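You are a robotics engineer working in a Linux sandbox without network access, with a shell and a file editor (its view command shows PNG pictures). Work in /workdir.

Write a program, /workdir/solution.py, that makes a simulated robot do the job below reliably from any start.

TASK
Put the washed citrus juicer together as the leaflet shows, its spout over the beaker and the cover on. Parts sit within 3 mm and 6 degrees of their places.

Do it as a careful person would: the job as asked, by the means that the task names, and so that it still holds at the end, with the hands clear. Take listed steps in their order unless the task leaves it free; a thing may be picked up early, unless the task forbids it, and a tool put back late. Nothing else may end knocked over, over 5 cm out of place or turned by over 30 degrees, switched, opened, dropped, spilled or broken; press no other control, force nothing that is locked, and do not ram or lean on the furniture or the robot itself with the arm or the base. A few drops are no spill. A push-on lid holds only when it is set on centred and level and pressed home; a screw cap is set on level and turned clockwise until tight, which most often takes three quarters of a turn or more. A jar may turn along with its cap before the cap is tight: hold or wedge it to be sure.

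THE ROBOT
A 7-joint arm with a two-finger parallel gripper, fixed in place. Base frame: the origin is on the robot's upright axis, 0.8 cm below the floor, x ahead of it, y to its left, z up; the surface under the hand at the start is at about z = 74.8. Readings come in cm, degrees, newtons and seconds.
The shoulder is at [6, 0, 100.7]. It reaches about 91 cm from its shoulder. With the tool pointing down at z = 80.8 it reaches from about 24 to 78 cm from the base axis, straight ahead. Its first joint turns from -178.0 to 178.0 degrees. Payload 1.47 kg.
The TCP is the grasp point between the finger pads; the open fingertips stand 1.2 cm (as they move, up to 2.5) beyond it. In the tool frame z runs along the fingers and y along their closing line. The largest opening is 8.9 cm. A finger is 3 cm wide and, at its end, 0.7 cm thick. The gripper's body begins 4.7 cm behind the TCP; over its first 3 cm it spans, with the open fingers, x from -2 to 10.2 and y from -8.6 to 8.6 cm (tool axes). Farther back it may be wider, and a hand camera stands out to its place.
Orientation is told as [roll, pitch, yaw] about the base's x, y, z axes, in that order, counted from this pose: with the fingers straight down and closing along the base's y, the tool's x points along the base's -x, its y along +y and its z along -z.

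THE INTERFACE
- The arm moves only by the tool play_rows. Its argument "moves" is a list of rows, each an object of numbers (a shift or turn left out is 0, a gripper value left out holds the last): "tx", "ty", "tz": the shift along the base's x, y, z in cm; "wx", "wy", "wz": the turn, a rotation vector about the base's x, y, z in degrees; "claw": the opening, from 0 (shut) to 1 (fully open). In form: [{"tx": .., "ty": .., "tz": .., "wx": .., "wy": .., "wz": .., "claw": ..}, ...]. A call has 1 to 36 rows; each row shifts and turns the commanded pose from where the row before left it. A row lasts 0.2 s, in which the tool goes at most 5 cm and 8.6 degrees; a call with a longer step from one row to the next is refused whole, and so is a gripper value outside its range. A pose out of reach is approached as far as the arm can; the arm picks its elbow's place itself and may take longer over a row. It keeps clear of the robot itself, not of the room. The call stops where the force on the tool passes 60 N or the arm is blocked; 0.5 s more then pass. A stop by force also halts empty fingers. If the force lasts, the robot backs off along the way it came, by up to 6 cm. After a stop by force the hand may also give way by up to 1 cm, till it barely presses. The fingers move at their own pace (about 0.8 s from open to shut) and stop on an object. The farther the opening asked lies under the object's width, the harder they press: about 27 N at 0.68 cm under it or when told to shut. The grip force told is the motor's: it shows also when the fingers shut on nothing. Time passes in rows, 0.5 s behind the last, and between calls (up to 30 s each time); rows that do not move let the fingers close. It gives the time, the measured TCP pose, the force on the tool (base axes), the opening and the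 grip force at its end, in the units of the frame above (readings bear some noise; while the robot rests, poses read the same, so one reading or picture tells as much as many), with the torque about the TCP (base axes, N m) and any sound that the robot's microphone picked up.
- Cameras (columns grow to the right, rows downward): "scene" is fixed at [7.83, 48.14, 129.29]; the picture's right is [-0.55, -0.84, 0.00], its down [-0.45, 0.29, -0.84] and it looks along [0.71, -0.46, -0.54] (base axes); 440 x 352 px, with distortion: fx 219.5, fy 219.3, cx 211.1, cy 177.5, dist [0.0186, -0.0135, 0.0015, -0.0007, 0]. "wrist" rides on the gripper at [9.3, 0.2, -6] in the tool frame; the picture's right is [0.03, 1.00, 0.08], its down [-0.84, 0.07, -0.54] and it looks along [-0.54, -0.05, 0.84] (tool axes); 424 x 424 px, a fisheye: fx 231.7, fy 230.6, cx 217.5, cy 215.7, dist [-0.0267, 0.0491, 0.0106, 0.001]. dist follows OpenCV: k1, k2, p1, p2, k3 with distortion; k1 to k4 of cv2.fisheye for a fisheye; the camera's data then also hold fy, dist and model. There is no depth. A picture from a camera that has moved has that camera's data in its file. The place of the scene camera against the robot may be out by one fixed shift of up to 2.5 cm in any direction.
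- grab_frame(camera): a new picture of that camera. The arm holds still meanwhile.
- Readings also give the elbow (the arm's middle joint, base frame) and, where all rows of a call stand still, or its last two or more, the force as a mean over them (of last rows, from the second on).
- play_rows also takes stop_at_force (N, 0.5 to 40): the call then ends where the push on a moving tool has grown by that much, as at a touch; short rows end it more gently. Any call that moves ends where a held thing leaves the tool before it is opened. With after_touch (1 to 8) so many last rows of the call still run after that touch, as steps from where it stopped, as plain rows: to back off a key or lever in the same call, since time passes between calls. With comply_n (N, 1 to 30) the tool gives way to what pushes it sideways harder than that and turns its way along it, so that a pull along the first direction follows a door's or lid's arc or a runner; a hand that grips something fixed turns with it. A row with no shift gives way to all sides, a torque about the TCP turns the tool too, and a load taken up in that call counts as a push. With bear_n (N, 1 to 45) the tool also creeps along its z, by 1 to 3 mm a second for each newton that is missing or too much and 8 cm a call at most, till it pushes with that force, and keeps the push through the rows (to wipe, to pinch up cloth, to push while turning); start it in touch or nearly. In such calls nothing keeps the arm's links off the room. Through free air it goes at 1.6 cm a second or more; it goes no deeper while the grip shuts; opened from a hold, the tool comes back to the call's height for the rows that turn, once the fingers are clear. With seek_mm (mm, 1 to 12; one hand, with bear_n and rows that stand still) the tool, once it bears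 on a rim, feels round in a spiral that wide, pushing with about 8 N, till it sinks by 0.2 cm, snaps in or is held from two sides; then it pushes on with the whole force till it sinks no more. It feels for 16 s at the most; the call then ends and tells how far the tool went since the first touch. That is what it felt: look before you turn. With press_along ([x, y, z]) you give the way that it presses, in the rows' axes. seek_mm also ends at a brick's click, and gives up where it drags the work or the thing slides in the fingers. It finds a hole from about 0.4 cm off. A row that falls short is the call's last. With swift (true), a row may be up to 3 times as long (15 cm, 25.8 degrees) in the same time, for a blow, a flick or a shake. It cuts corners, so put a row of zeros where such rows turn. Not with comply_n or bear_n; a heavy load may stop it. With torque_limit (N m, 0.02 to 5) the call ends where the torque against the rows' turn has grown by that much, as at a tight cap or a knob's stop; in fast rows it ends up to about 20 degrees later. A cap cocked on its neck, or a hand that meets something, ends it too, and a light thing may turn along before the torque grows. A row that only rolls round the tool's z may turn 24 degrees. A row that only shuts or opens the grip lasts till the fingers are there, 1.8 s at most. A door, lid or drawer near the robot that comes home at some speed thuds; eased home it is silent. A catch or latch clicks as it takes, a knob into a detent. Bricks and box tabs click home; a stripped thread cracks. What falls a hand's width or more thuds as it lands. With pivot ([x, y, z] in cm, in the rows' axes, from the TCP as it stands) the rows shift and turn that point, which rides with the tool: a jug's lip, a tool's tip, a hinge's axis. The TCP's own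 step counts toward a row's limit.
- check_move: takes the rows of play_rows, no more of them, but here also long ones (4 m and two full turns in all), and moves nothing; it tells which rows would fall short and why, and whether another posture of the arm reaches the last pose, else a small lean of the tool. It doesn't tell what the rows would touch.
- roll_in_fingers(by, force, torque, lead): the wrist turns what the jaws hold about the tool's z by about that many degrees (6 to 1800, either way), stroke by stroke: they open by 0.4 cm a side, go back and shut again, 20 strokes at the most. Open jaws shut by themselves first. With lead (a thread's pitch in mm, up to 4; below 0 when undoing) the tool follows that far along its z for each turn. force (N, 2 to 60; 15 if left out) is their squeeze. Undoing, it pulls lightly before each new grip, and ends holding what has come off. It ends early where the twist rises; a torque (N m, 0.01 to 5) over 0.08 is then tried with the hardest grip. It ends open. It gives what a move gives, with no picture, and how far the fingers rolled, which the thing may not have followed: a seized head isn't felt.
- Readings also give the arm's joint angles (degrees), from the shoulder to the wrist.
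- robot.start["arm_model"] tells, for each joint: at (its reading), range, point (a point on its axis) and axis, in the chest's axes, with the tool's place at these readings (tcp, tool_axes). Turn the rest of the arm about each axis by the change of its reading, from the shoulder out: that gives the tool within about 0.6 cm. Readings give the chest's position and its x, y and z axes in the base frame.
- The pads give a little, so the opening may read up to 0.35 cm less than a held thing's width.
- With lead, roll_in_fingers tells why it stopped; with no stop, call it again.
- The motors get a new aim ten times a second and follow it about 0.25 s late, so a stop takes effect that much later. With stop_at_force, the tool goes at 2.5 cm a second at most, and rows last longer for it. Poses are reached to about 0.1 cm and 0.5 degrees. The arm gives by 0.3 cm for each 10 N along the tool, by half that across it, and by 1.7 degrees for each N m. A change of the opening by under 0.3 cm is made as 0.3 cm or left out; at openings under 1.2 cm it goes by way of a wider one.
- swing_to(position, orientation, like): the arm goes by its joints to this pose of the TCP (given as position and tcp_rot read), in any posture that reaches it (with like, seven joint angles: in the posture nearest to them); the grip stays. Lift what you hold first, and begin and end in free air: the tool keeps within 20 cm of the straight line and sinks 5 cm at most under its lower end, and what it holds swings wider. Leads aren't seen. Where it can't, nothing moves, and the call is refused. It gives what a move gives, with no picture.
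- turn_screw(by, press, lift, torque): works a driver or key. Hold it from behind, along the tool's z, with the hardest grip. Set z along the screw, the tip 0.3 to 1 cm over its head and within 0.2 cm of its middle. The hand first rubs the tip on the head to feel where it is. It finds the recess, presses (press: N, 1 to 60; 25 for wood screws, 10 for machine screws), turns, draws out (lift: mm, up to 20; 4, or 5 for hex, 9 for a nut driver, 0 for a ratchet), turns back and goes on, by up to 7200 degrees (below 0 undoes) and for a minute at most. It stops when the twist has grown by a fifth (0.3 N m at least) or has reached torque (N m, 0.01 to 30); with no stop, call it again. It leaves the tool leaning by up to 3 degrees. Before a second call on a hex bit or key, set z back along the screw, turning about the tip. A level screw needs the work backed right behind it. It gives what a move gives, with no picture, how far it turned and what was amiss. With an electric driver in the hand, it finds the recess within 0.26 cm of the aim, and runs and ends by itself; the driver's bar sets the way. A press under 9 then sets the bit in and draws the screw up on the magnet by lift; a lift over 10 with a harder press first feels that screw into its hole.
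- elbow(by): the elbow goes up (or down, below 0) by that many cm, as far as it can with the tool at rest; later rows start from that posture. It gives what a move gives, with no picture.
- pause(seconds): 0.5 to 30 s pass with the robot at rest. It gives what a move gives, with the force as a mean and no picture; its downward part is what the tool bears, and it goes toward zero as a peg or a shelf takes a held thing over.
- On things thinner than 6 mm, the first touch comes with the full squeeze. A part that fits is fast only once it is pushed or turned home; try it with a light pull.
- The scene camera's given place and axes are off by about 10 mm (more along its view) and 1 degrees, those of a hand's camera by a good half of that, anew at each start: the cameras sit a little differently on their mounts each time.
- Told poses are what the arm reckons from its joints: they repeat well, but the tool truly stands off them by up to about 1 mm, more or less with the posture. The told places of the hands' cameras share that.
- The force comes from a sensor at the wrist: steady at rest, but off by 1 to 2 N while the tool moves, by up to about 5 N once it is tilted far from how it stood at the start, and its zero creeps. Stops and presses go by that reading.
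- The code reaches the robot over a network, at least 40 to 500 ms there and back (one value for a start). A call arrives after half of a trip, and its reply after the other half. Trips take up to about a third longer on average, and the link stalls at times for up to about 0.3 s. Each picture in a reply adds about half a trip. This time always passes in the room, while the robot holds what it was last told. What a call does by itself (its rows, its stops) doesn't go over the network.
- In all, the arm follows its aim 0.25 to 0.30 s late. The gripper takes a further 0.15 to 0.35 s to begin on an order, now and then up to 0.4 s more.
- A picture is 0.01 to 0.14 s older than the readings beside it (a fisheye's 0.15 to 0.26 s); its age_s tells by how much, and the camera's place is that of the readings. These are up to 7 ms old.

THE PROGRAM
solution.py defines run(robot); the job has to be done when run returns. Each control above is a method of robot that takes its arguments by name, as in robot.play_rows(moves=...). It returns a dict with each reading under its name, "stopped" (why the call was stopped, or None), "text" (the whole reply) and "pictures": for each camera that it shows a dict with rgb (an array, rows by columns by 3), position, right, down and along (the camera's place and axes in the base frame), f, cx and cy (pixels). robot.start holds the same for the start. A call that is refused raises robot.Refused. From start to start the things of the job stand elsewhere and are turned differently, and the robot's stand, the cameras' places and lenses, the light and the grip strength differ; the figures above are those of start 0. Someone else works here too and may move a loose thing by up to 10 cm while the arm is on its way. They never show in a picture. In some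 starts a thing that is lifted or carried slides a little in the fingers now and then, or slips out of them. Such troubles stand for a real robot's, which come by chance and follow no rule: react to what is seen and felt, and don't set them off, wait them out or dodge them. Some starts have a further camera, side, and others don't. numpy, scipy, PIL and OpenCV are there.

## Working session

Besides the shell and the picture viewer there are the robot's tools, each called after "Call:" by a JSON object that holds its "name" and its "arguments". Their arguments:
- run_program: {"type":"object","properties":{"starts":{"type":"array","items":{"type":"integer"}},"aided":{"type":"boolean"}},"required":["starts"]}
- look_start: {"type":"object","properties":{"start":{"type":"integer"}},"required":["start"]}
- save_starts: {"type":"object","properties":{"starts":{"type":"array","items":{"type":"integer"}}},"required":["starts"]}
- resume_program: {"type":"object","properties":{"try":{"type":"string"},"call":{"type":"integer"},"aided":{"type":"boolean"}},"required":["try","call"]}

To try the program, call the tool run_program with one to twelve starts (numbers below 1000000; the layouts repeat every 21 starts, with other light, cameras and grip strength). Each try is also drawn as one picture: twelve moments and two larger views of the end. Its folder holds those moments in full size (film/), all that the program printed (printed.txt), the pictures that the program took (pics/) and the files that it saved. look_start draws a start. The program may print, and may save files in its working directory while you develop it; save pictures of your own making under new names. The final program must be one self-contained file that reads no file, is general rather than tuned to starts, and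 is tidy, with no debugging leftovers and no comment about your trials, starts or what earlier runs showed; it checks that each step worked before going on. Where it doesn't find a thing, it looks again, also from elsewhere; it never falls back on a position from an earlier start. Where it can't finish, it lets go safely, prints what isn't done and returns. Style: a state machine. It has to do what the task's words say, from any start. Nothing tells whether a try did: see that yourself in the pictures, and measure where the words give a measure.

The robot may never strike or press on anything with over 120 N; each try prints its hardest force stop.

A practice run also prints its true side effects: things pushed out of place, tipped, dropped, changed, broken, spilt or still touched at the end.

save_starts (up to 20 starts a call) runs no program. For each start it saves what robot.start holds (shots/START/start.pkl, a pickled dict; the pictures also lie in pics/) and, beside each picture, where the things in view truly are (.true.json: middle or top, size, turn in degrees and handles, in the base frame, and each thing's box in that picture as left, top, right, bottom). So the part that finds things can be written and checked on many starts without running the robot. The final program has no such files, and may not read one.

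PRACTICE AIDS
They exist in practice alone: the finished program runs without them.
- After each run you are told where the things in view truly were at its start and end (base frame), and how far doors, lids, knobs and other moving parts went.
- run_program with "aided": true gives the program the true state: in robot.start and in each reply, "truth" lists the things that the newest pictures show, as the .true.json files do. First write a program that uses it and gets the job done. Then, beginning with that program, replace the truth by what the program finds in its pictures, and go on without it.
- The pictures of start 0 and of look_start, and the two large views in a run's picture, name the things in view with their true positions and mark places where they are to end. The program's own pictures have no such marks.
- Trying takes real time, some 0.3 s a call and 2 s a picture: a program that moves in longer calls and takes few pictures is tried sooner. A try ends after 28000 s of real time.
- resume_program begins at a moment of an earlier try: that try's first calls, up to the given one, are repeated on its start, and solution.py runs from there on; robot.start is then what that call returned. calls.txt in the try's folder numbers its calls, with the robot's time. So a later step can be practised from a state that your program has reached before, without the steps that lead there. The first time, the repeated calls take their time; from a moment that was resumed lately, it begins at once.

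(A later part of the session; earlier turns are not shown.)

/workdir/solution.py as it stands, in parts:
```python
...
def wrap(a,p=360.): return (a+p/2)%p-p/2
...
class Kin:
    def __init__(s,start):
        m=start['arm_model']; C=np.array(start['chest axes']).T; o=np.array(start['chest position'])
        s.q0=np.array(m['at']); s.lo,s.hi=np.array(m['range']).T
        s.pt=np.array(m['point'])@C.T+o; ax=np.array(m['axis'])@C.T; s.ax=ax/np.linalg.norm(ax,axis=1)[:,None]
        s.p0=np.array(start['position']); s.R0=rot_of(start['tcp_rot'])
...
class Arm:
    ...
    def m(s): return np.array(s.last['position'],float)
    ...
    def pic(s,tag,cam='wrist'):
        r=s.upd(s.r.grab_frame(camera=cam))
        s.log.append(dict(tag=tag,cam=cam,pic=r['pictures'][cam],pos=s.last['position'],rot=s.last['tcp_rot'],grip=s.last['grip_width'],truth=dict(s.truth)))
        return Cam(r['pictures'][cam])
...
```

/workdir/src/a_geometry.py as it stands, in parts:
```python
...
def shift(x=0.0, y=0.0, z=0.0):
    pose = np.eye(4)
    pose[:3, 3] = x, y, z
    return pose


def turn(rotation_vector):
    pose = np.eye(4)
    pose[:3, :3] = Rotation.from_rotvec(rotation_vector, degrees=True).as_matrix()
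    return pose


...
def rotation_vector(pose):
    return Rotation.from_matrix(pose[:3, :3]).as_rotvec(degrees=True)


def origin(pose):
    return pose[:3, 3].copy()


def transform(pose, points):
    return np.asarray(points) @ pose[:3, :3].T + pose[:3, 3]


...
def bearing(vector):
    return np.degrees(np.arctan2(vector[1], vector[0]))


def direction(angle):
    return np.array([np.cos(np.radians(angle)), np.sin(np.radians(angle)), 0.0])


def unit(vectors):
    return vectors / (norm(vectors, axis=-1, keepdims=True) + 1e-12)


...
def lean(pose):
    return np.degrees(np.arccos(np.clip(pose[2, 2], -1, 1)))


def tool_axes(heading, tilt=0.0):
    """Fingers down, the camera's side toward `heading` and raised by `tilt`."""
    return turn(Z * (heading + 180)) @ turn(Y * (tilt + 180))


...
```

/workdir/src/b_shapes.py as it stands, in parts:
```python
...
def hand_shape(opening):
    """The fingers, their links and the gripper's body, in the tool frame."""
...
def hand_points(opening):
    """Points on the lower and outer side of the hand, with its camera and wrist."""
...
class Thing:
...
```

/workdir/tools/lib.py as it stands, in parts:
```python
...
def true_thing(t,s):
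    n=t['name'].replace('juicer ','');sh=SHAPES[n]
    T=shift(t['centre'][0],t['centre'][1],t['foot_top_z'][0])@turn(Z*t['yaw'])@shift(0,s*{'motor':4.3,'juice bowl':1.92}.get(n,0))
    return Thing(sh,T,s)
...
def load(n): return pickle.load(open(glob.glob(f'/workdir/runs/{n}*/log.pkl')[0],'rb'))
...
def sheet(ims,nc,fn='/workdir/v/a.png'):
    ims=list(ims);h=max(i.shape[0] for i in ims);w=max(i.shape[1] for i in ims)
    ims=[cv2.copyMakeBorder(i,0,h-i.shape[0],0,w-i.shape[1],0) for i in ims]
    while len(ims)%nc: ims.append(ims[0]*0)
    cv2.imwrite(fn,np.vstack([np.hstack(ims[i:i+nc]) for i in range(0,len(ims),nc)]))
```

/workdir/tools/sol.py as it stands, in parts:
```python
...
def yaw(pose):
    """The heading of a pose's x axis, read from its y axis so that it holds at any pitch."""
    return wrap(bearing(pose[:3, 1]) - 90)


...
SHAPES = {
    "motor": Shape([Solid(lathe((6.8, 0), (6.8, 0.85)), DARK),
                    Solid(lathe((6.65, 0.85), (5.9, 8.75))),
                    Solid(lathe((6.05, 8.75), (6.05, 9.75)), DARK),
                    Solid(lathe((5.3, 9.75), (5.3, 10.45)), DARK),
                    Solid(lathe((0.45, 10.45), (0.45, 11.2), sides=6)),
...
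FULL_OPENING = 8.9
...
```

View /workdir/start0/pics/000_scene.png

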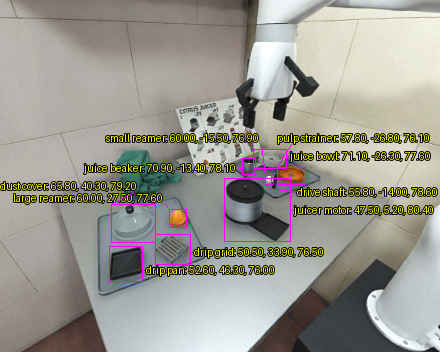

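View /workdir/start0/pics/000_wrist.png

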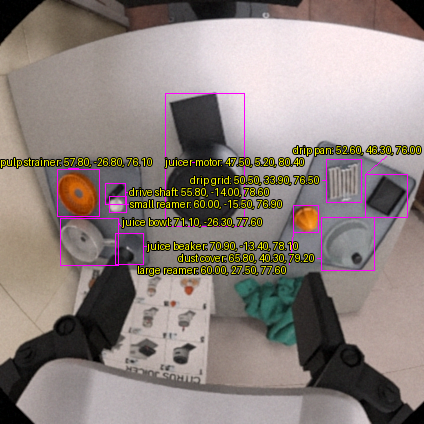

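```bash
cd /workdir && cat shots/0/pics/000_scene.true.json | head -c 5000; echo; cat runs/011_start3/printed.txt | head -120; cat tools/leaf.py; ls runs/011_start3
```

```text
{"time_s": 0.0, "things": [{"name": "juicer motor", "centre": [47.5, 5.2, 80.4], "size": [13.6, 22.2, 11.2], "yaw": -77.0, "tilt": 0, "foot_top_z": [74.8, 86.0], "box": [224, 178, 290, 241]}, {"name": "drip pan", "centre": [52.6, 46.3, 76.0], "size": [7.7, 7.7, 1.7], "yaw": -17.0, "tilt": 0, "foot_top_z": [75.2, 76.9], "box": [109, 246, 142, 281]}, {"name": "drip grid", "centre": [50.5, 33.9, 76.5], "size": [7.0, 7.0, 2.6], "yaw": -163.0, "tilt": 0, "foot_top_z": [75.2, 77.8], "box": [155, 234, 190, 264]}, {"name": "juice beaker", "centre": [70.9, -13.4, 78.1], "size": [5.3, 5.3, 5.9], "yaw": -11.0, "tilt": 0, "foot_top_z": [75.2, 81.0], "box": [242, 158, 255, 174]}, {"name": "drive shaft", "centre": [55.8, -14.0, 78.6], "size": [1.7, 1.7, 6.8], "yaw": 106.0, "tilt": 0, "foot_top_z": [75.2, 82.0], "box": [271, 173, 277, 189]}, {"name": "juice bowl", "centre": [71.1, -26.3, 77.6], "size": [12.3, 16.2, 4.9], "yaw": 171.0, "tilt": 0, "foot_top_z": [75.2, 80.1], "box": [253, 149, 286, 168]}, {"name": "pulp strainer", "centre": [57.8, -26.8, 76.1], "size": [11.4, 11.4, 1.8], "yaw": 172.0, "tilt": 0, "foot_top_z": [75.2, 77.0], "box": [277, 167, 305, 184]}, {"name": "small reamer", "centre": [60.0, -15.5, 76.9], "size": [3.6, 3.6, 3.4], "yaw": 142.0, "tilt": 0, "foot_top_z": [75.2, 78.6], "box": [265, 175, 273, 184]}, {"name": "large reamer", "centre": [60.0, 27.5, 77.6], "size": [5.5, 5.5, 4.9], "yaw": 30.0, "tilt": 0, "foot_top_z": [75.2, 80.1], "box": [169, 209, 186, 227]}, {"name": "dust cover", "centre": [65.8, 40.3, 79.2], "size": [13.5, 13.5, 8.0], "yaw": -61.0, "tilt": 0, "foot_top_z": [75.2, 83.2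], "box": [111, 204, 155, 242]}]}
drip pan t 10.7 [50.67, 21.15, 77.58] [0.1, 0.1, 130.8] F [-0.3, -0.2, 0.1] T [0.03, -0.04, 0.0] w 8.88 0.1  
grip t 12.0 [50.74, 21.08, 77.63] [0.1, 0.1, 130.8] F [-0.2, 0.1, 0.3] T [0.03, -0.03, 0.02] w 8.12 21.9  {'mean force': [-0.11, 0.02, 0.36]}
   truth drip pan [50.7, 21.0, 81.3] 131.0 0 [80.4, 82.2]
hover t 22.8 [37.45, -5.35, 78.78] [0.1, 0.1, 31.0] F [-0.3, -0.2, 0.0] T [0.03, -0.03, 0.0] w 8.12 22.0  
   truth drip pan [37.2, -5.4, 77.5] 31.0 0 [76.5, 78.4]
touch t 24.8 [37.57, -5.33, 78.58] [0.1, 0.0, 31.0] F [0.2, 0.1, 0.6] T [0.02, 0.02, 0.0] w 8.12 22.1 stopped in row 5: the force on the tool changed by as much a 
   base at 1.3102485739667604 target [37.49 -5.33 75.  ]
   truth drip pan [37.3, -5.4, 77.2] 31.0 0 [76.3, 78.1]
   truth drip pan [37.5, -5.4, 76.9] 31.0 4 [75.7, 78.1]
drip grid t 39.0 [52.52, 32.02, 79.01] [0.3, -0.1, 179.0] F [-0.1, -0.1, 0.2] T [0.01, 0.0, 0.0] w 8.88 0.1  
grip t 40.4 [52.51, 32.01, 78.99] [0.3, -0.1, 178.9] F [-0.1, 0.0, 0.5] T [0.01, 0.0, 0.0] w 6.68 0.1  {'mean force': [-0.05, -0.04, 0.26]}
   truth drip grid [51.1, 22.9, 76.8] -96.0 0 [75.4, 78.1]
hover t 51.3 [37.5, -5.33, 81.29] [-0.1, 0.1, 31.1] F [-0.1, 0.2, 0.3] T [-0.03, -0.01, 0.01] w 6.68 0.0  
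   truth drip grid [51.1, 22.9, 76.8] -96.0 0 [75.4, 78.1]
touch t 55.6 [37.51, -5.33, 79.53] [0.0, 0.0, 31.0] F [-0.1, 0.0, 1.0] T [0.01, -0.01, 0.0] w 6.68 0.0 stopped in row 16: the force on the tool changed by as much  
   base at 0.9004353770601397 target [37.49 -5.33 75.  ]
   truth drip grid [51.1, 22.9, 76.8] -96.0 0 [75.4, 78.1]
   truth drip grid [51.1, 22.9, 76.8] -96.0 0 [75.4, 78.1]
juice beaker t 74.8 [67.38, -26.38, 81.55] [0.3, 0.0, -90.2] F [-0.3, -0.2, 0.3] T [0.02, -0.04, 0.01] w 7.47 0.1  
grip t 76.9 [67.39, -26.38, 81.56] [0.3, 0.0, -90.2] F [-0.2, 0.0, 0.3] T [0.01, -0.02, 0.01] w 5.49 22.1  {'mean force': [-0.04, -0.22, 0.23]}
   truth juice beaker [67.3, -26.3, 83.5] -90.0 0 [80.4, 86.6]
UNEXPECTED t 80.4 [67.22, -26.31, 103.17] [0.3, 0.0, -90.1] F [-0.2, -0.4, -0.3] T [0.05, -0.03, 0.01] w 5.49 22.3  {'out of reach, approached as far as the arm can': 'row 5 (row 5: the arm is stretched; short by 2.4 cm and 0.0 degrees)'}
hover t 91.1 [37.51, -5.37, 85.23] [-0.2, 0.0, 31.2] F [-0.2, -0.3, -0.4] T [0.03, -0.03, 0.0] w 5.49 21.9  
   truth juice beaker [37.5, -5.2, 82.2] 31.0 0 [79.1, 85.2]
touch t 96.9 [37.55, -5.36, 82.29] [-0.2, 0.0, 31.1] F [0.0, -0.6, 0.4] T [0.09, -0.02, 0.01] w 5.49 22.0 stopped in row 24: the force on the tool changed by as much  
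   base at 1.0489961417536664 target [37.49 -5.33 75.  ]
   truth juice beaker [37.6, -5.3, 79.2] 31.0 0 [76.1, 82.3]
   truth juice beaker [37.5, -5.3, 79.2] 31.0 0 [76.1, 82.3]
drive shaft t 113.3 [54.42, -23.7, 83.48] [-0.1, -0.1, -124.0] F [-0.1, -0.4, 0.1] T [0.06, 0.0, 0.0] w 3.0 0.0  
grip t 115.6 [54.42, -23.7, 83.46] [-0.1, -0.1, -124.0] F [-0.3, -0.3, 0.2] T [0.04, -0.04, 0.0] w 1.0 18.7  {'mean force': [-0.09, -0.39, 0.21]}
   truth drive shaft [54.3, -23.6, 84.0] -34.0 1 [80.4, 87.5]
hover t 126.6 [47.61, 0.72, 95.19] [-0.2, -0.1, 151.1] F [-0.3, -0.4, 0.1] T [0.05, -0.02, -0.01] w 1.0 19.1  
   truth drive shaft [47.5, 0.8, 90.7] -119.0 1 [87.1, 94.3]
touch t 130.9 [47.65, 0.72, 93.43] [0.0, -0.1, 151.1] F [-0.2, -0.1, 0.7] T [0.01, -0.05, 0.0] w 1.0 19.0 stopped in row 16: the force on the tool changed by as much  
   base at 9.830642920264836 target [47.59  0.73 75.  ]
   truth drive shaft [47.5, 0.8, 88.9] -119.0 0 [85.4, 92.5]
   truth drive shaft [47.5, 0.7, 88.9] -119.0 0 [85.4, 92.5]
juice bowl t 144.7 [61.0, 25.9, 80.93] [0.0, 0.0, -77.1] F [-0.2, 0.1, 0.3] T [-0.02, -0.02, -0.01] w 2.52 0.1  
grip t 146.3 [61.0, 25.92, 80.94] [0.0, 0.0, -77.0] F [-0.4, 0.3, 0.0] T [0.0, -0.06, 0.01] w 0.56 27.2  {'mean force': [-0.37, 0.09, 0.2]}
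   truth juice bowl [66.4, 29.3, 82.9] -166.0 0 [80.3, 85.5]
hover t 159.4 [50.84, -4.71, 92.64] [0.0, 0.0, 31.3] F [-0.4, -0.2, -0.6] T [-0.02, -0.07, 0.0] w 0.56 26.5  
   truth juice bowl [45.8, -0.4, 89.7] -58.0 0 [87.0, 92.3]
touch t 163.6 [50.92, -4.69, 90.93] [0.0, -0.1, 30.9] F [-0.6, -0.4, 0.7] T [0.06, -0.08, 0.0] w 0.56 26.8 stopped in row 16: the force on the tool changed by as much  
   base at 9.89381856054472 target [47.59  0.73 75.  ]
   truth juice bowl [45.9, -0.3, 88.0] -58.0 0 [85.4, 90.5]
   truth juice bowl [45.9, -0.3, 87.9] -58.0 0 [85.4, 90.5]
pulp strainer t 179.7 [52.4, -33.76, 78.93] [-0.1, 0.1, -135.0] F [-0.6, -0.4, 0.2] T [0.05, -0.08, 0.0] w 2.08 0.0  
grip t 181.2 [52.39, -33.74, 78.9] [-0.1, 0.1, -134.9] F [-0.5, -0.3, 0.1] T [0.05, -0.07, 0.01] w 0.6 27.0  {'mean force': [-0.41, -0.32, 0.16]}
   truth pulp strainer [56.4, -37.7, 81.3] -134.0 0 [80.3, 82.3]
hover t 193.6 [44.57, 5.76, 94.48] [0.0, 0.0, -149.0] F [-0.4, -0.3, 0.0] T [0.05, -0.04, 0.01] w 0.6 27.6  
   truth pulp strainer [47.4, 0.9, 91.9] -148.0 0 [90.9, 92.9]
touch t 196.1 [44.61, 5.77, 94.0] [0.0, 0.2, -148.9] F [-0.3, -0.4, -0.3] T [0.06, -0.02, 0.0] w 0.6 27.5 stopped in row 7: the force on the tool changed by as much a 
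   base at 14.706382663108819 target [47.59  0.73 75.  ]
   truth pulp strainer [47.5, 0.9, 91.4] -148.0 0 [90.5, 92.4]
   truth pulp strainer [47.4, 0.9, 87.8] -148.0 0 [86.8, 88.8]
small reamer t 210.5 [59.81, -26.0, 78.07] [0.0, 0.0, 136.2] F [-0.3, -0.2, -0.2] T [0.01, -0.03, -0.01] w 5.01 0.0  
grip t 212.6 [59.81, -26.0, 78.11] [0.0, 0.0, 136.2] F [-0.2, 0.0, 0.2] T [0.0, -0.02, -0.01] w 3.76 16.8  {'mean force': [-0.27, -0.16, 0.16]}
   truth small reamer [59.8, -25.9, 82.2] 46.0 0 [80.4, 83.9]
hover t 222.9 [47.6, 0.71, 95.8] [-0.1, 0.0, 150.9] F [0.0, 0.0, 0.1] T [-0.01, -0.01, 0.0] w 3.76 16.7  
   truth small reamer [47.5, 0.7, 94.8] 61.0 0 [93.0, 96.6]
touch t 228.3 [47.63, 0.68, 93.25] [-0.1, 0.0, 150.9] F [-0.1, -0.2, 0.4] T [0.03, 0.01, 0.0] w 3.76 16.9 stopped in row 22: the force on the tool changed by as much  
   base at 14.79542153957837 target [47.59  0.73 75.  ]
   truth small reamer [47.6, 0.8, 92.3] 61.0 0 [90.5, 94.1]
   truth small reamer [47.6, 0.8, 92.3] 61.0 0 [90.5, 94.1]
large reamer t 241.9 [62.22, 17.2, 77.73] [0.0, 0.1, 66.9] F [-0.1, -0.3, 0.0] T [0.05, 0.0, 0.0] w 6.96 0.1  
grip t 244.0 [62.21, 17.19, 77.74] [0.0, 0.1, 66.9] F [-0.1, -0.4, 0.4] T [0.06, 0.0, -0.01] w 5.72 16.6  {'mean force': [-0.05, -0.55, 0.15]}
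   truth large reamer [62.1, 17.3, 83.0] 12.0 0 [80.4, 85.6]
hover t 255.0 [47.64, 0.73, 96.56] [0.1, -0.1, 87.0] F [-0.2, -0.6, -0.2] T [0.08, -0.02, 0.0] w 5.72 16.6  
   truth large reamer [47.6, 0.8, 96.8] 32.0 0 [94.2, 99.4]
touch t 262.1 [47.74, 0.76, 92.87] [-0.1, -0.1, 87.0] F [-0.2, -0.5, 0.4] T [0.05, -0.03, 0.0] w 5.72 16.8 stopped in row 30: the force on the tool changed by as much  
   base at 14.705125651954202 target [47.59  0.73 75.  ]
   truth large reamer [47.6, 0.8, 93.1] 32.0 1 [90.5, 95.7]
   truth large reamer [47.6, 0.8, 93.1] 32.0 0 [90.5, 95.7]
Traceback (most recent call last):
  File "solution.py", line 143, in run
    a.swing([p[0],p[1],103],R)
    ~~~~~~~^^^^^^^^^^^^^^^^^^^
  File "solution.py", line 112, in swing
    r=s.upd(s.r.swing_to(position=[float(x) for x in p],orientation=[float(x) for x in rpy_of(R)],**kw)); s.p,s.R=p,R
            ~~~~~~~~~~~~^^^^^^^^^^^^^^^^^^^^^^^^^^^^^^^^^^^^^^^^^^^^^^^^^^^^^^^^^^^^^^^^^^^^^^^^^^^^^^^
Refused: it found no way there; nothing moved
import sys;sys.path.insert(0,'tools')
from base import *
L=pickle.load(open('runs/004_start0/log.pkl','rb'))
n=np.array([np.cos(np.radians(5)),np.sin(np.radians(5)),0]); t=np.array([-n[1],n[0],0])
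B=np.array([92,-13,74.8])-9.65*n; up=n*0.454+np.array([0,0,.891])
ims=[]
for e,(h,y) in zip(L,[(23,15),(23,5),(23,-5),(23,-15),(14,-15),(14,-5),(14,5),(14,15),(5,15),(5,5),(5,-5),(5,-15)]):
    best=None
    u=np.linspace(6,-6,480);v=np.linspace(5.5,-5.5,440)
    P=B+up*(h+v)[:,None,None]+t*(y+u)[None,:,None]
    if (h,y)==(14,-15): e=L[11]
    c=Cam(e['pic']);uv=c.proj(P).astype(np.float32)
    ims.append(((-h,-y),cv2.remap(c.rgb[:,:,::-1].copy(),uv[...,0],uv[...,1],cv2.INTER_CUBIC)))
ims=[i for _,i in sorted(ims,key=lambda x:x[0])]
cv2.imwrite('v/a.png',np.clip(np.vstack([np.hstack(ims[i:i+4]) for i in (0,4,8)])*1.3,0,255))
calls.txt
film
film.png
log.pkl
pics
printed.txt
solution.py
```

```bash
cd /workdir && cat >> tools/lib.py <<'E'
def shot(s):
    d=pickle.load(open(f'/workdir/shots/{s}/start.pkl','rb'))
    T={t['name']:t for c in d['pictures'] for t in json.load(open(f'/workdir/shots/{s}/pics/000_{c}.true.json'))['things']}
    sc=T['juicer motor']['size'][1]/22.2
    return d,{n.replace('juicer ',''):true_thing(t,sc) for n,t in T.items() if n.replace('juicer ','') in SHAPES}
def truths(e):
    T=e['truth'];sc=T['juicer motor']['size'][1]/22.2
    return {n.replace('juicer ',''):true_thing(t,sc) for n,t in T.items() if n.replace('juicer ','') in SHAPES}
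E
cat > tools/t2.py <<'E'
from lib import *
ims=[]
for s in range(20):
    d,T=shot(s);m=origin(T['motor'].pose)-[6,0,0];az=bearing(m)
    print(s,'s %.2f r %.0f az %.0f tongue-rel %4.0f |'%(T['motor'].scale,norm(m[:2]),az,wrap(yaw(T['motor'].pose)-90-az)),' '.join('%s:%.0f/%.0f'%(n.split()[-1][:3],norm((origin(t.pose)-[6,0,0])[:2]),wrap(bearing(origin(t.pose)-[6,0,0])-az)) for n,t in T.items() if n!='motor'),d['position'],np.round(d['pictures']['scene']['position']))
    im=np.full((330,330,3),255,np.uint8)
    f=lambda p:np.c_[165-(p[:,1]-10)*2.3,320-p[:,0]*2.3*1].astype(np.int32)
    for n,t in T.items():
        for so in t.shape.solids:
            cv2.polylines(im,[cv2.convexHull(f(transform(t.frame,so.corners)))],True,(0,0,0))
    cv2.circle(im,tuple(map(int,f(np.array([[6,0]]))[0])),4,(0,0,255),-1)
    cv2.circle(im,tuple(map(int,f(np.array([d['pictures']['scene']['position']]))[0])),4,(255,0,0),-1)
    cv2.putText(im,str(s),(4,106),0,.5,(0,0,255));ims.append(im[90:])
sheet(ims,5)
print(d['arm_model'])
E
python tools/t2.py; tail -30 runs/008_start3/solution.py
```

```text
0 s 1.00 r 46 az 8 tongue-rel -175 | pan:66/37 gri:56/30 bea:66/-19 sha:52/-23 bow:71/-31 str:58/-35 rea:56/-24 rea:61/19 cov:72/26 [43.74, 10.17, 111.28] [  8.  48. 129.]
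1 s 1.00 r 55 az -1 tongue-rel -165 | pan:46/26 gri:50/39 bea:53/19 sha:49/-35 bow:64/25 str:61/-42 rea:57/-30 rea:65/-25 cov:74/-35 [42.93, 24.96, 104.33] [  8.  64. 143.]
2 s 1.05 r 53 az -7 tongue-rel   -7 | pan:59/36 gri:52/23 bea:65/-22 sha:54/-27 bow:72/-30 str:64/-39 rea:59/-26 rea:61/21 cov:70/28 [26.34, -27.5, 107.23] [ 40.  47. 128.]
3 s 1.05 r 42 az 1 tongue-rel -150 | pan:49/24 gri:56/34 bea:67/-24 sha:54/-27 bow:67/23 str:63/-38 rea:60/-27 rea:59/16 cov:75/-31 [45.82, -4.84, 107.48] [ 41.  47. 129.]
4 s 1.00 r 52 az 3 tongue-rel  124 | pan:55/30 gri:60/39 bea:61/21 sha:49/-27 bow:73/-30 str:62/-41 rea:57/-25 rea:67/-22 cov:71/31 [24.03, -27.65, 112.13] [ 40.  62. 144.]
5 s 1.00 r 46 az 2 tongue-rel   82 | pan:65/40 gri:57/30 bea:64/25 sha:48/-18 bow:70/-23 str:58/-33 rea:55/-19 rea:65/-15 cov:75/32 [45.62, -21.42, 110.08] [ 23.  48. 143.]
6 s 1.03 r 46 az 6 tongue-rel  -51 | pan:59/21 gri:66/29 bea:66/16 sha:51/-31 bow:75/23 str:58/-41 rea:57/-25 rea:63/-24 cov:71/-34 [42.92, 27.86, 108.39] [  8.  48. 129.]
7 s 0.99 r 43 az -17 tongue-rel  -44 | pan:51/37 gri:47/25 bea:70/-23 sha:58/-30 bow:64/34 str:71/-36 rea:64/-27 rea:56/22 cov:81/-27 [27.34, -24.84, 107.39] [ 40.  47. 145.]
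8 s 1.05 r 64 az 43 tongue-rel   -7 | pan:61/16 gri:65/25 bea:69/11 sha:57/-26 bow:78/19 str:70/-35 rea:64/-24 rea:68/-21 cov:79/-26 [24.67, 43.58, 108.7] [ 40.  64. 143.]
9 s 1.05 r 53 az 0 tongue-rel   31 | pan:65/36 gri:59/28 bea:67/22 sha:49/-18 bow:79/24 str:56/-32 rea:54/-16 rea:63/-19 cov:71/-28 [32.11, -26.54, 108.12] [  8.  64. 144.]
10 s 1.01 r 60 az 7 tongue-rel  -86 | pan:64/29 gri:57/18 bea:65/15 sha:50/-29 bow:76/21 str:60/-38 rea:59/-29 rea:68/-22 cov:73/-31 [42.83, 4.09, 111.1] [ 23.  62. 128.]
11 s 1.00 r 52 az -2 tongue-rel -141 | pan:55/36 gri:49/20 bea:71/-21 sha:57/-24 bow:66/24 str:66/-36 rea:61/-24 rea:58/19 cov:80/-30 [45.22, -9.68, 101.78] [ 40.  62. 143.]
12 s 1.02 r 68 az 46 tongue-rel -155 | pan:58/17 gri:60/28 bea:70/-18 sha:59/-24 bow:72/23 str:69/-34 rea:65/-22 rea:66/13 cov:78/-25 [40.52, 34.79, 102.81] [  7.  63. 128.]
13 s 1.09 r 46 az -9 tongue-rel   -3 | pan:55/25 gri:55/40 bea:63/22 sha:61/-22 bow:68/37 str:68/-29 rea:63/-16 rea:72/-13 cov:80/-23 [38.91, 4.12, 107.9] [ 24.  63. 143.]
14 s 1.05 r 54 az -2 tongue-rel   40 | pan:57/30 gri:60/41 bea:64/24 sha:57/-24 bow:72/31 str:69/-33 rea:63/-23 rea:71/-18 cov:80/-26 [37.57, 21.4, 111.64] [  8.  63. 129.]
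15 s 1.00 r 54 az 45 tongue-rel  152 | pan:67/29 gri:60/20 bea:67/15 sha:54/-25 bow:81/22 str:61/-36 rea:64/-24 rea:71/-22 cov:77/-29 [37.32, 11.82, 109.22] [  7.  50. 142.]
16 s 1.07 r 60 az 10 tongue-rel  -81 | pan:59/31 gri:56/19 bea:64/15 sha:48/-30 bow:71/27 str:57/-41 rea:52/-30 rea:63/-24 cov:70/-35 [39.09, 0.96, 112.59] [ 41.  48. 143.]
17 s 1.03 r 59 az 0 tongue-rel -102 | pan:52/35 gri:45/26 bea:52/20 sha:54/-29 bow:78/-31 str:66/-41 rea:59/-26 rea:69/-22 cov:64/27 [28.97, -27.44, 111.2] [  8.  48. 128.]
18 s 0.99 r 49 az -8 tongue-rel   98 | pan:60/41 gri:50/32 bea:58/23 sha:51/-23 bow:66/32 str:60/-34 rea:56/-20 rea:64/-18 cov:71/-25 [31.05, -39.92, 102.81] [ 42.  63. 144.]
19 s 1.05 r 52 az -2 tongue-rel -136 | pan:55/26 gri:62/35 bea:60/18 sha:49/-33 bow:75/-31 str:60/-39 rea:55/-27 rea:62/-23 cov:73/24 [37.72, -26.82, 110.11] [ 42.  47. 128.]
{'at': [-36.34, -11.78, -3.43, 107.36, -0.65, 84.57, 140.71], 'range': [[-175.0, 175.0], [-116.0, 118.0], [-175.0, 175.0], [-3.0, 181.0], [-175.0, 175.0], [-95.0, 178.0], [-175.0, 175.0]], 'point': [[6.0, 0.0, 0.0], [6.0, 0.0, 0.0], [1.18, 3.55, 28.68], [5.13, 0.25, 29.75], [31.9, -22.04, 34.13], [31.9, -22.04, 34.13], [37.74, -26.87, 24.4]], 'axis': [[0.0, 0.0, 1.0], [0.5926, 0.8055, 0.0], [-0.1645, 0.121, 0.9789], [0.6387, 0.7694, 0.0122], [0.7665, -0.6348, -0.0975], [0.6379, 0.7701, 0.001], [-0.0016, 0.0026, -1.0]], 'slides': [False, False, False, False, False, False, False], 'tcp': [37.72, -26.83, 9.42], 'tool_axes': [[-1.0, 0.006, 0.0016], [0.0061, 1.0, 0.0026], [-0.0016, 0.0026, -1.0]]}
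        return Cam(r['pictures'][cam])
    def tr(s,n):
        t=s.truth[n];print('   truth',n,t['centre'],t['yaw'],t['tilt'],t['foot_top_z'])
    def save(s): pickle.dump(s.log,open('log.pkl','wb'))
def run(robot):
  a=Arm(robot)
  try:
    T=dict(a.truth);sc=Cam(robot.start['pictures']['scene'])
    m=T['juicer motor'];s=m['size'][1]/22.2;Rm=Rz(m['yaw']);M=np.array(m['centre'])+Rm[:,1]*4.3*s;M[2]=m['foot_top_z'][0]
    for n,w,zt,head,op,z0 in (('drive shaft',0.95*s,5.3*s,-34+90,3.0,11.5),('small reamer',3.6*s,0.25,46-90,5,17.2),('large reamer',5.5*s,.25,11-45,7,19.5)):
        c=np.array(T[n]['centre']);R=tool(head);h=zt+tip(w)
        a.swing([c[0],c[1],101],R);p=np.array([c[0],c[1],T[n]['foot_top_z'][0]+h])
        a.go(p+[0,0,6],claw=op/8.9);a.go(p,step=1);a.grip(w-.7);a.st('grip');a.pic(n);a.tr(n)
        a.dz(22)
        z=-sc.R[2]*[1,1,0];z/=np.linalg.norm(z);z[2]=.25;z/=np.linalg.norm(z);x=np.array([0,0,1.]);x-=z*(x@z);x/=np.linalg.norm(x);Rv=np.c_[x,np.cross(z,x),z]
        try:
            a.swing([48,15,115],tool(95,55))
            a.go(sc.o-z*(18+h),Rv);print(a.last['joint angles'])
            a.go(sc.o-z*(3+w+h),step=1.);a.pic(n,'scene')
            a.go(a.p+[0,0,-2-w/3],step=1.5);a.pic(n,'scene')
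            a.go(sc.o-z*(18+h))
        except robot.Refused as e: print(e)
        a.go([48,15,115],tool(95,55))
        hd=head+wrap(m['yaw']-T[n]['yaw'],60)
        a.swing(M+[0,0,z0*s+h+3],tool(hd));a.dz(-3);a.pic(n);a.tr(n)
        a.dz(-5,step=.14,stop_at_force=4);a.st('touch');print('   base at',(a.m[2]-h-M[2])/s)
        a.go(n=10,bear_n=20);a.st('bear');print('   base at',(a.m[2]-h-M[2])/s)
        a.go(n=10,bear_n=3);a.st('bear')
        a.grip(op);a.dz(8);a.pic(n);a.tr(n)
  finally: a.save()
```

View /workdir/v/a.png

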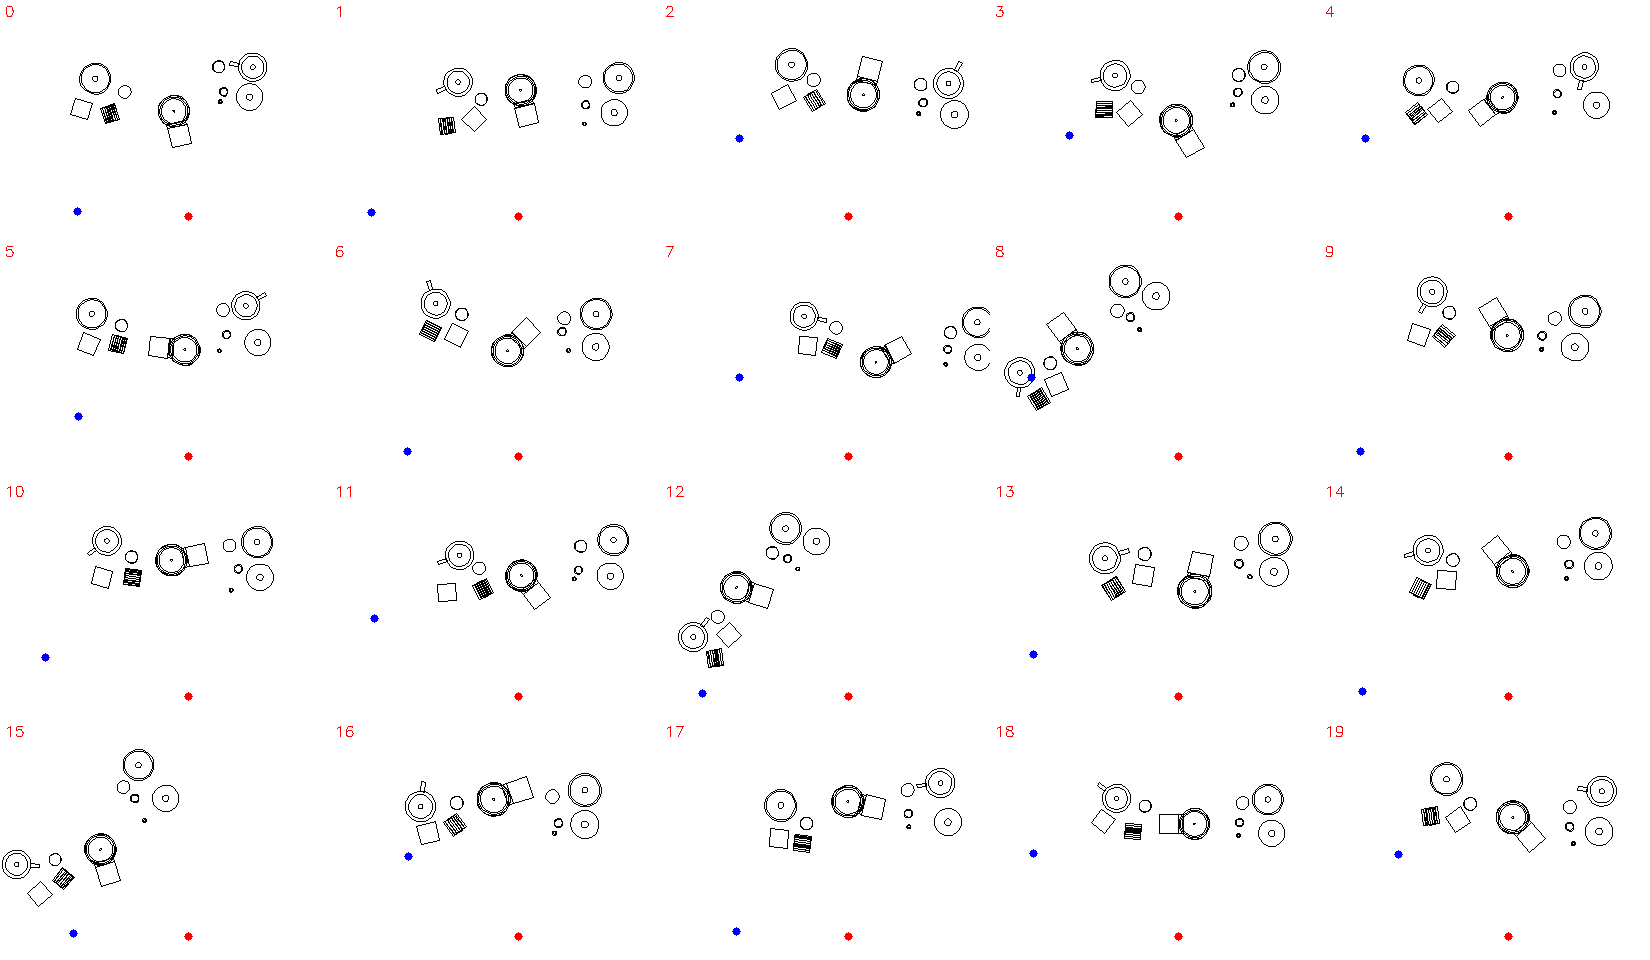

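```bash
cd /workdir && cat > src/d_arm.py <<'E'

# ---------------------------------------------------------------------------------------------
# The arm
# ---------------------------------------------------------------------------------------------

class Trouble(Exception):
    """A step did not go as planned."""


def told_pose(reply):
    pose = shift(*reply["position"])
    pose[:3, :3] = Rotation.from_euler("xyz", reply["tcp_rot"], degrees=True).as_matrix()
    return pose @ turn(Y * 180)


class Kinematics:
    """Which poses the arm reaches, and in which posture."""

    def __init__(self, start):
        model = start["arm_model"]
        chest = shift(*start["chest position"])
        chest[:3, :3] = np.transpose(start["chest axes"])
        self.rest, self.limits, self.tool = np.array(model["at"]), np.array(model["range"]), told_pose(start)
        self.points = transform(chest, model["point"])
        self.axes = unit(np.array(model["axis"]) @ chest[:3, :3].T)
        self.shoulder = self.points[0]

    def outward(self, point):
        return (point - self.shoulder) * [1, 1, 0]

    def forward(self, joints):
        """The tool's pose, and a point on each joint's axis with that axis."""
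        turns = Rotation.from_rotvec(self.axes * (joints - self.rest)[:, None], degrees=True)
        link, points, axes = np.eye(4), [], []
        for point, axis, matrix in zip(self.points, self.axes, turns.as_matrix()):
            points.append(transform(link, point))
            axes.append(link[:3, :3] @ axis)
            link[:3, :3] = link[:3, :3] @ matrix
            link[:3, 3] = points[-1] - link[:3, :3] @ point
        return link @ self.tool, np.array(points), np.array(axes)

    def solve(self, pose, swivel):
        """The joints for a pose, elbow up and with the third joint at `swivel`; or None."""
        azimuth = bearing(self.outward(origin(pose)))
        joints = np.array([azimuth - 0.6 * swivel, 25, swivel, 95, 0, 70,
                           wrap(azimuth - bearing(pose[:3, 0]))])
        free = [0, 1, 3, 4, 5, 6]
        for _ in range(25):
            tool, points, axes = self.forward(joints)
            error = np.r_[origin(pose) - origin(tool), 30 * np.radians(rotation_vector(pose @ inv(tool)))]
            if norm(error) < 0.05:
                return np.r_[joints[:6], wrap(joints[6])]
            slopes = np.c_[np.cross(axes, origin(tool) - points), 30 * axes][free]
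            step = np.degrees(np.linalg.solve(slopes @ slopes.T + 0.5 * np.eye(6), slopes @ error))
            joints[free] += step * min(1, 25 / abs(step).max())
        return None

    def posture(self, pose, margin=10):
        """Joints for a pose that keep `margin` from their limits and from a straight arm."""
        for swivel in (0, 25, -25, 50, -50, 75, -75):
            joints = self.solve(pose, swivel)
            if joints is None or joints[3] < 25 + margin:
                if swivel == 0:
                    return None
            elif abs(joints[5]) > margin and np.all(abs(joints - self.limits.mean(axis=1))
                                                    < np.ptp(self.limits, axis=1) / 2 - margin):
                return joints
        return None

    def reaches(self, pose, margin=10):
        return self.posture(pose, margin) is not None

    def drawn_in(self, pose):
        """The pose, moved toward the shoulder as far as is needed to reach it."""
        inward = -unit(self.outward(origin(pose)))
        for distance in np.arange(0, 45, 1.5):
            if self.reaches(shift(*inward * distance) @ pose):
                return shift(*inward * distance) @ pose
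        raise Trouble("a pose is out of reach")


class Arm:
    """Moves the tool and keeps the newest readings."""

    def __init__(self, robot):
        self.robot, self.kinematics = robot, Kinematics(robot.start)
        self.note(robot.start)

    def note(self, reply):
        """Keeps a reply's readings; tells whether its call ran to the end."""
        self.pose, self.opening = told_pose(reply), reply["grip_width"]
        self.force, self.squeeze = np.array(reply["contact_force"]), reply["gripper_force"]
        return not reply.get("stopped") and "out of reach" not in reply.get("text", "")

    @property
    def hand(self):
        return Thing(hand_shape(round(self.opening, 2)), self.pose)

    def move(self, *poses, stride=3.0, **options):
        """Goes through the poses in straight lines; tells whether it came to the end."""
        rows = []
        for start, end in zip((self.pose,) + poses, poses):
            change = np.r_[origin(end) - origin(start), rotation_vector(end @ inv(start))]
            count = 1 + int(max(norm(change[:3]) / stride, norm(change[3:]) / 6))
            rows += [dict(zip(("tx", "ty", "tz", "wx", "wy", "wz"), (change / count).tolist()))] * count
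        rows.append({"tz": 0.0})
        return all(self.note(self.robot.play_rows(moves=rows[i:i + 36], **options))
                   for i in range(0, len(rows), 36))

    def swing(self, pose):
        """Goes by the joints, which also brings the elbow back up."""
        angles = Rotation.from_matrix((pose @ turn(Y * 180))[:3, :3]).as_euler("xyz", degrees=True)
        return self.note(self.robot.swing_to(position=origin(pose).tolist(), orientation=angles.tolist(),
                                             like=self.kinematics.posture(pose).tolist()))

    def open_to(self, opening):
        claw = float(np.clip(opening / FULL_OPENING, 0, 1))
        self.note(self.robot.play_rows(moves=[{"claw": claw}]))

    def picture(self):
        self.note(self.robot.pause(seconds=0.5))
        return self.robot.grab_frame(camera="wrist")["pictures"]["wrist"]

E
cat > tools/t3.py <<'E'
from lib import *
d,T=shot(0);K=Kinematics(d)
for r,z in ((30,78),(30,95),(40,78),(40,95),(55,78),(55,95),(68,80)):
    for sw in (0,25,50,75):
        q=K.solve(shift(6+r,0,z)@tool_axes(180),sw);print(r,z,sw,None if q is None else q.round())
for tilt in (0,10,20,30,40,50):
  o=[]
  for z in (78,85,92,100,108,115):
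    r=max(r for r in np.arange(40,100,.5) if K.reaches(shift(6+r,0,z)@tool_axes(0,tilt)));o.append(r)
  print(tilt,*o)
t=time.time();print(K.posture(shift(60,0,90)@tool_axes(0,10)),time.time()-t)
t=time.time();print(K.posture(shift(90,0,90)@tool_axes(0,10)),time.time()-t)
for j4 in (20,22,25,30,35,40):
    _,P,_=K.forward(np.array([0,30,0,j4,0,50,0.]));print(j4,norm(P[4]-P[0]))
rng=np.random.default_rng(0);S=[]
for i in range(400):
    z=rng.uniform(92,108)
    P=[shift(*(np.array([6,0,z])+direction(a)*rng.uniform(r0,75)))@tool_axes(rng.uniform(-180,180),rng.choice([0,0,15])) for a,r0 in ((0,30),(rng.uniform(-45,45),45))]
    try:P=[K.drawn_in(p) for p in P]
    except Trouble: print('x');continue
    q=[K.posture(p) for p in P];F=[K.forward(q[0]+(q[1]-q[0])*u)[0] for u in np.linspace(0,1,21)]
    low=[transform(f,hand_points(5.))[:,2].min() for f in F];rr=[norm(K.outward(origin(f))) for f in F]
    S.append((min(low[0],low[-1])-min(low),max(rr)-max(rr[0],rr[-1]),max(180-lean(f) for f in F),q[0][2],q[1][2]))
S=np.array(S);print(S[np.argsort(-S[:,0])[:10]],S[np.argsort(-S[:,1])[:10]]);m=(S[:,3]==0)&(S[:,4]==0);print(S[m].max(0))
E
python tools/t3.py
```

```text
30 78 0 [ -0.  -8.   0. 163.   0.  25. 180.]
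30 78 25 [-23.  -9.  25. 163.   9.  25. 174.]
30 78 50 [-45. -12.  50. 163.  21.  27. 165.]
30 78 75 [-66. -23.  75. 161.  43.  33. 149.]
30 95 0 [ -0. -33.   0. 150.   0.  63. 180.]
30 95 25 [-28. -37.  25. 149.  16.  66. 165.]
30 95 50 [-63. -56.  50. 147.  40.  80. 143.]
30 95 75 None
40 78 0 [ -0.   8.   0. 144.   0.  29. 180.]
40 78 25 [ -26.    9.   25.  143.   -8.   29. -174.]
40 78 50 [ -52.   13.   50.  143.  -19.   30. -166.]
40 78 75 [ -78.   34.   75.  140.  -52.   43. -143.]
40 95 0 [ -0. -12.   0. 133.   0.  59. 180.]
40 95 25 [-26. -13.  25. 133.   7.  60. 175.]
40 95 50 [-54. -19.  50. 132.  17.  62. 166.]
40 95 75 None
55 78 0 [ -0.  30.   0. 109.   0.  41. 180.]
55 78 25 [ -23.   33.   25.  109.  -20.   43. -167.]
55 78 50 [ -44.   43.   50.  107.  -42.   51. -153.]
55 78 75 [ -58.   66.   75.  104.  -69.   71. -140.]
55 95 0 [ -0.  16.   0.  99.   0.  64. 180.]
55 95 25 [ -22.   17.   25.   99.   -8.   65. -175.]
55 95 50 [ -42.   23.   50.   99.  -19.   67. -167.]
55 95 75 [ -58.   39.   75.   97.  -39.   75. -155.]
68 80 0 [  -0.   53.    0.   65.    0.   62. -180.]
68 80 25 [ -15.   56.   25.   65.  -23.   64. -169.]
68 80 50 [ -26.   64.   50.   63.  -47.   72. -160.]
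68 80 75 [ -33.   77.   75.   61.  -71.   84. -155.]
0 72.0 71.5 70.0 67.5 63.5 59.0
10 76.0 75.5 74.5 72.0 68.5 64.5
20 80.0 79.5 79.0 77.0 73.5 69.5
30 83.0 83.0 82.5 81.0 78.5 75.0
40 85.5 86.0 86.0 84.5 82.5 79.5
50 86.5 88.0 88.0 87.5 85.5 83.5
[ -0.03  10.85   0.   118.07  -0.    41.12  -0.01] 0.0005011558532714844
None 0.0037343502044677734
20 64.86813821187934
22 64.88684086687309
25 64.87808712623571
30 64.76537781255907
35 64.53022922280871
40 64.17309826207557
[[  5.44   0.    16.5   75.     0.  ]
 [  4.89   0.    10.21   0.   -75.  ]
 [  4.84   0.    16.07   0.    75.  ]
 [  4.83   0.     9.34   0.    75.  ]
 [  4.12   0.    15.51  75.     0.  ]
 [  3.92   0.     5.63  75.     0.  ]
 [  2.89   0.    15.    50.     0.  ]
 [  2.62   0.    15.     0.    50.  ]
 [  2.46   0.    15.   -50.     0.  ]
 [  2.25   0.     6.24 -50.     0.  ]] [[  0.     0.04  14.99   0.     0.  ]
 [  0.75   0.03  15.01 -25.     0.  ]
 [  0.02   0.01  14.98   0.     0.  ]
 [  0.29   0.    15.     0.     0.  ]
 [  0.44   0.    15.     0.     0.  ]
 [  0.     0.     0.02   0.     0.  ]
 [  0.47   0.    14.98   0.     0.  ]
 [  0.     0.     0.01   0.     0.  ]
 [  0.     0.     0.04   0.     0.  ]
 [  0.39   0.    15.     0.     0.  ]]
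[ 0.75  0.04 15.08  0.    0.  ]
```

```bash
cd /workdir && cat > tools/t2.py <<'E'
from lib import *
names={}
for s in [x for k in range(20) for x in (k,k+21)]:
    d,T=shot(s)
    A={t['name']:t for c in d['pictures'] for t in json.load(open(f'/workdir/shots/{s}/pics/000_{c}.true.json'))['things']}
    o=[]
    for c in d['pictures']:
        if c=='wrist':continue
        p=np.array(d['pictures'][c]['position']);o.append((c,p.round(),min((round(float(norm((p-origin(t.pose))[:2]))),n) for n,t in T.items())))
    print(s,*o,[(n,t['centre'],t['yaw']) for n,t in A.items() if n.replace('juicer ','') not in SHAPES])
E
python tools/t2.py
```

```text
0 ('scene', array([  8.,  48., 129.]), (45, 'drip grid')) []
21 ('scene', array([  8.,  48., 129.]), (45, 'drip grid')) [('parts tray', [64.1, -23.1, 75.5], -93.0)]
1 ('scene', array([  8.,  64., 143.]), (50, 'drip grid')) [('parts tray', [56.5, 24.0, 73.9], -85.0)]
22 ('scene', array([ 24.,  63., 143.]), (38, 'drip grid')) []
2 ('scene', array([ 40.,  47., 128.]), (26, 'drip pan')) []
23 ('scene', array([ 42.,  62., 145.]), (38, 'drip pan')) [('parts tray', [59.1, -40.5, 75.2], -95.0)]
3 ('scene', array([ 41.,  47., 129.]), (19, 'drip grid')) []
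24 ('scene', array([ 42.,  63., 145.]), (32, 'drip grid')) []
4 ('scene', array([ 40.,  62., 144.]), (25, 'drip grid')) []
25 ('scene', array([  8.,  63., 128.]), (49, 'drip grid')) [('parts tray', [60.8, 34.1, 74.4], -89.0)]
5 ('scene', array([ 23.,  48., 143.]), (32, 'drip pan')) [('parts tray', [64.5, -23.2, 74.1], -89.0)]
26 ('scene', array([ 25.,  63., 144.]), (36, 'drip pan')) [('parts tray', [64.5, -23.2, 74.1], -89.0)]
6 ('scene', array([  8.,  48., 129.]), (53, 'drip grid')) [('parts tray', [68.5, 31.3, 75.0], -103.0)]
27 ('scene', array([ 40.,  62., 128.]), (32, 'drip grid')) []
7 ('scene', array([ 40.,  47., 145.]), (33, 'drip pan')) []
28 ('scene', array([ 40.,  47., 129.]), (32, 'drip pan')) [('parts tray', [61.6, 14.1, 75.4], -90.0)]
8 ('scene', array([ 40.,  64., 143.]), (5, 'juice bowl')) [('parts tray', [38.9, 62.8, 75.1], -46.0)]
29 ('scene', array([  7.,  63., 128.]), (24, 'drip grid')) []
9 ('scene', array([  8.,  64., 144.]), (57, 'drip pan')) [('parts tray', [61.3, -26.6, 74.5], -99.0)]
30 ('scene', array([  7.,  48., 128.]), (52, 'drip pan')) [('parts tray', [68.4, 32.0, 74.5], -98.0)]
10 ('scene', array([ 23.,  62., 128.]), (43, 'drip pan')) []
31 ('scene', array([  7.,  63., 144.]), (57, 'drip pan')) [('parts tray', [65.0, -27.7, 75.2], -92.0)]
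11 ('scene', array([ 40.,  62., 143.]), (33, 'drip pan')) [('parts tray', [66.4, -35.0, 73.8], -88.0)]
32 ('scene', array([ 40.,  47., 127.]), (19, 'drip pan')) [('parts tray', [66.4, -35.0, 73.8], -88.0)]
12 ('scene', array([  7.,  63., 128.]), (16, 'drip grid')) [('parts tray', [32.9, 61.2, 74.6], -34.0)]
33 ('scene', array([  7.,  63., 128.]), (16, 'drip grid')) []
13 ('scene', array([ 24.,  63., 143.]), (45, 'drip grid')) []
34 ('scene', array([ 43.,  63., 144.]), (37, 'drip grid')) [('parts tray', [63.7, 22.7, 74.0], -73.0)]
14 ('scene', array([  8.,  63., 129.]), (51, 'drip grid')) []
35 ('scene', array([ 42.,  63., 144.]), (27, 'drip grid')) ('side', array([-288.,  302.,  211.]), (431, 'drip grid')) []
15 ('scene', array([  7.,  50., 142.]), (23, 'drip pan')) []
36 ('scene', array([ 40.,  63., 142.]), (6, 'juice beaker')) ('side', array([-422.,   96.,  183.]), (448, 'drip pan')) []
16 ('scene', array([ 41.,  48., 143.]), (13, 'drip pan')) []
37 ('scene', array([  7.,  62., 144.]), (49, 'drip pan')) [('parts tray', [61.6, -24.7, 74.1], -85.0)]
17 ('scene', array([  8.,  48., 128.]), (44, 'drip pan')) []
38 ('scene', array([  7.,  62., 128.]), (53, 'drip pan')) [('parts tray', [57.1, 25.7, 74.1], -91.0)]
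18 ('scene', array([ 42.,  63., 144.]), (33, 'drip pan')) [('parts tray', [59.5, -35.0, 75.2], -94.0)]
39 ('scene', array([  7.,  62., 129.]), (58, 'drip pan')) [('parts tray', [62.7, 24.5, 75.2], -100.0)]
19 ('scene', array([ 42.,  47., 128.]), (22, 'drip grid')) [('parts tray', [59.7, -35.6, 74.6], -85.0)]
40 ('scene', array([ 42.,  48., 144.]), (22, 'drip grid')) [('parts tray', [59.7, -35.6, 74.6], -85.0)]
```

```bash
cd /workdir && cat > tools/dev.py <<'E'


# ---- development only ----
import pickle, time
np.set_printoptions(suppress=True,precision=2,linewidth=200)
class Spy:
    def __init__(s,r):
        s._r=r;s.start=r.start;s.Refused=r.Refused;s.log=[];s.truth={};s.n=0;s._u(r.start)
    def _u(s,r):
        if 'position' in r:s.last=r
        for x in r.get('truth') or []: s.truth[x['name']]=x
        for c,p in (r.get('pictures') or {}).items():
            s.log.append(dict(tag='%d %s'%(s.n,TAG[0]),cam=c,pic=p,pos=s.last['position'],rot=s.last['tcp_rot'],grip=s.last['grip_width'],truth=dict(s.truth)))
        return r
    def __getattr__(s,k):
        def f(**kw):
            s.n+=1;r=s._u(getattr(s._r,k)(**kw))
            if k not in('grab_frame','pause','check_move'):
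                print('      #%d %s t%.0f'%(s.n,k[:5],r['time']),r['position'],r['tcp_rot'],'F',r['contact_force'],'w',r['grip_width'],r['gripper_force'],'q',[round(x) for x in r['joint angles']],(r['stopped'] or '')[:70],{a:b for a,b in r.items() if a not in s.start and 'joints allow' not in a and 'stop' not in a and 'mean' not in a} or '')
            return r
        return f
TAG=['']
_run=run
def run(robot):
    global SPY
    SPY=Spy(robot)
    try:_run(SPY)
    finally:
        pickle.dump(SPY.log,open('log.pkl','wb'));print('calls',SPY.n,'pics',len(SPY.log),'cpu',time.process_time())
E
cat > tools/e2.py <<'E'
def vantage(point,heading,tilt,distance):
    axes=tool_axes(heading,tilt)
    return shift(*point)@axes@shift(*-(np.array([9.3,0,-6])+distance*unit(np.array([-.45,0,.9]))))
def run(robot):
    a=Arm(robot);K=a.kinematics
    t=SPY.truth['juicer motor'];s=t['size'][1]/22.2
    M=origin(shift(t['centre'][0],t['centre'][1],t['foot_top_z'][0])@turn(Z*t['yaw'])@shift(0,s*4.3))
    az=bearing(K.outward(M))
    def go(p,tag):
        p=shift(z=max(0,M[2]+17-transform(p,hand_points(8.9))[:,2].min()))@p
        try:a.swing(K.drawn_in(p))
        except robot.Refused as e: print('REFUSED',tag,e);return
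        TAG[0]=tag;a.picture()
    for h,tl,d in ((0,5,32),(-125,0,23),(-60,-12,30),(60,20,21),(125,0,25)): go(vantage(M+Z*5,az+h,tl,d),'cal')
    for sg in (-1,1):
        azp=az+sg*27;P=np.array([6,0,M[2]+2])+65*direction(azp)
        for h,tl,d in ((-135,0,35),(0,32,33),(-70,5,33)): go(vantage(P,azp+sg*h,tl,d),'over')
    go(shift(*(np.array([6,0,M[2]+26])+56*direction(az)))@tool_axes(az,20),'mid')
    p=shift(*(np.array([6,0,M[2]+21])+69*direction(az)))@tool_axes(az,75)
    a.move(p);TAG[0]='leaf';a.picture()
E
cat src/[a-d]_*.py tools/e2.py tools/dev.py > solution.py
```

```text
(no output)
```

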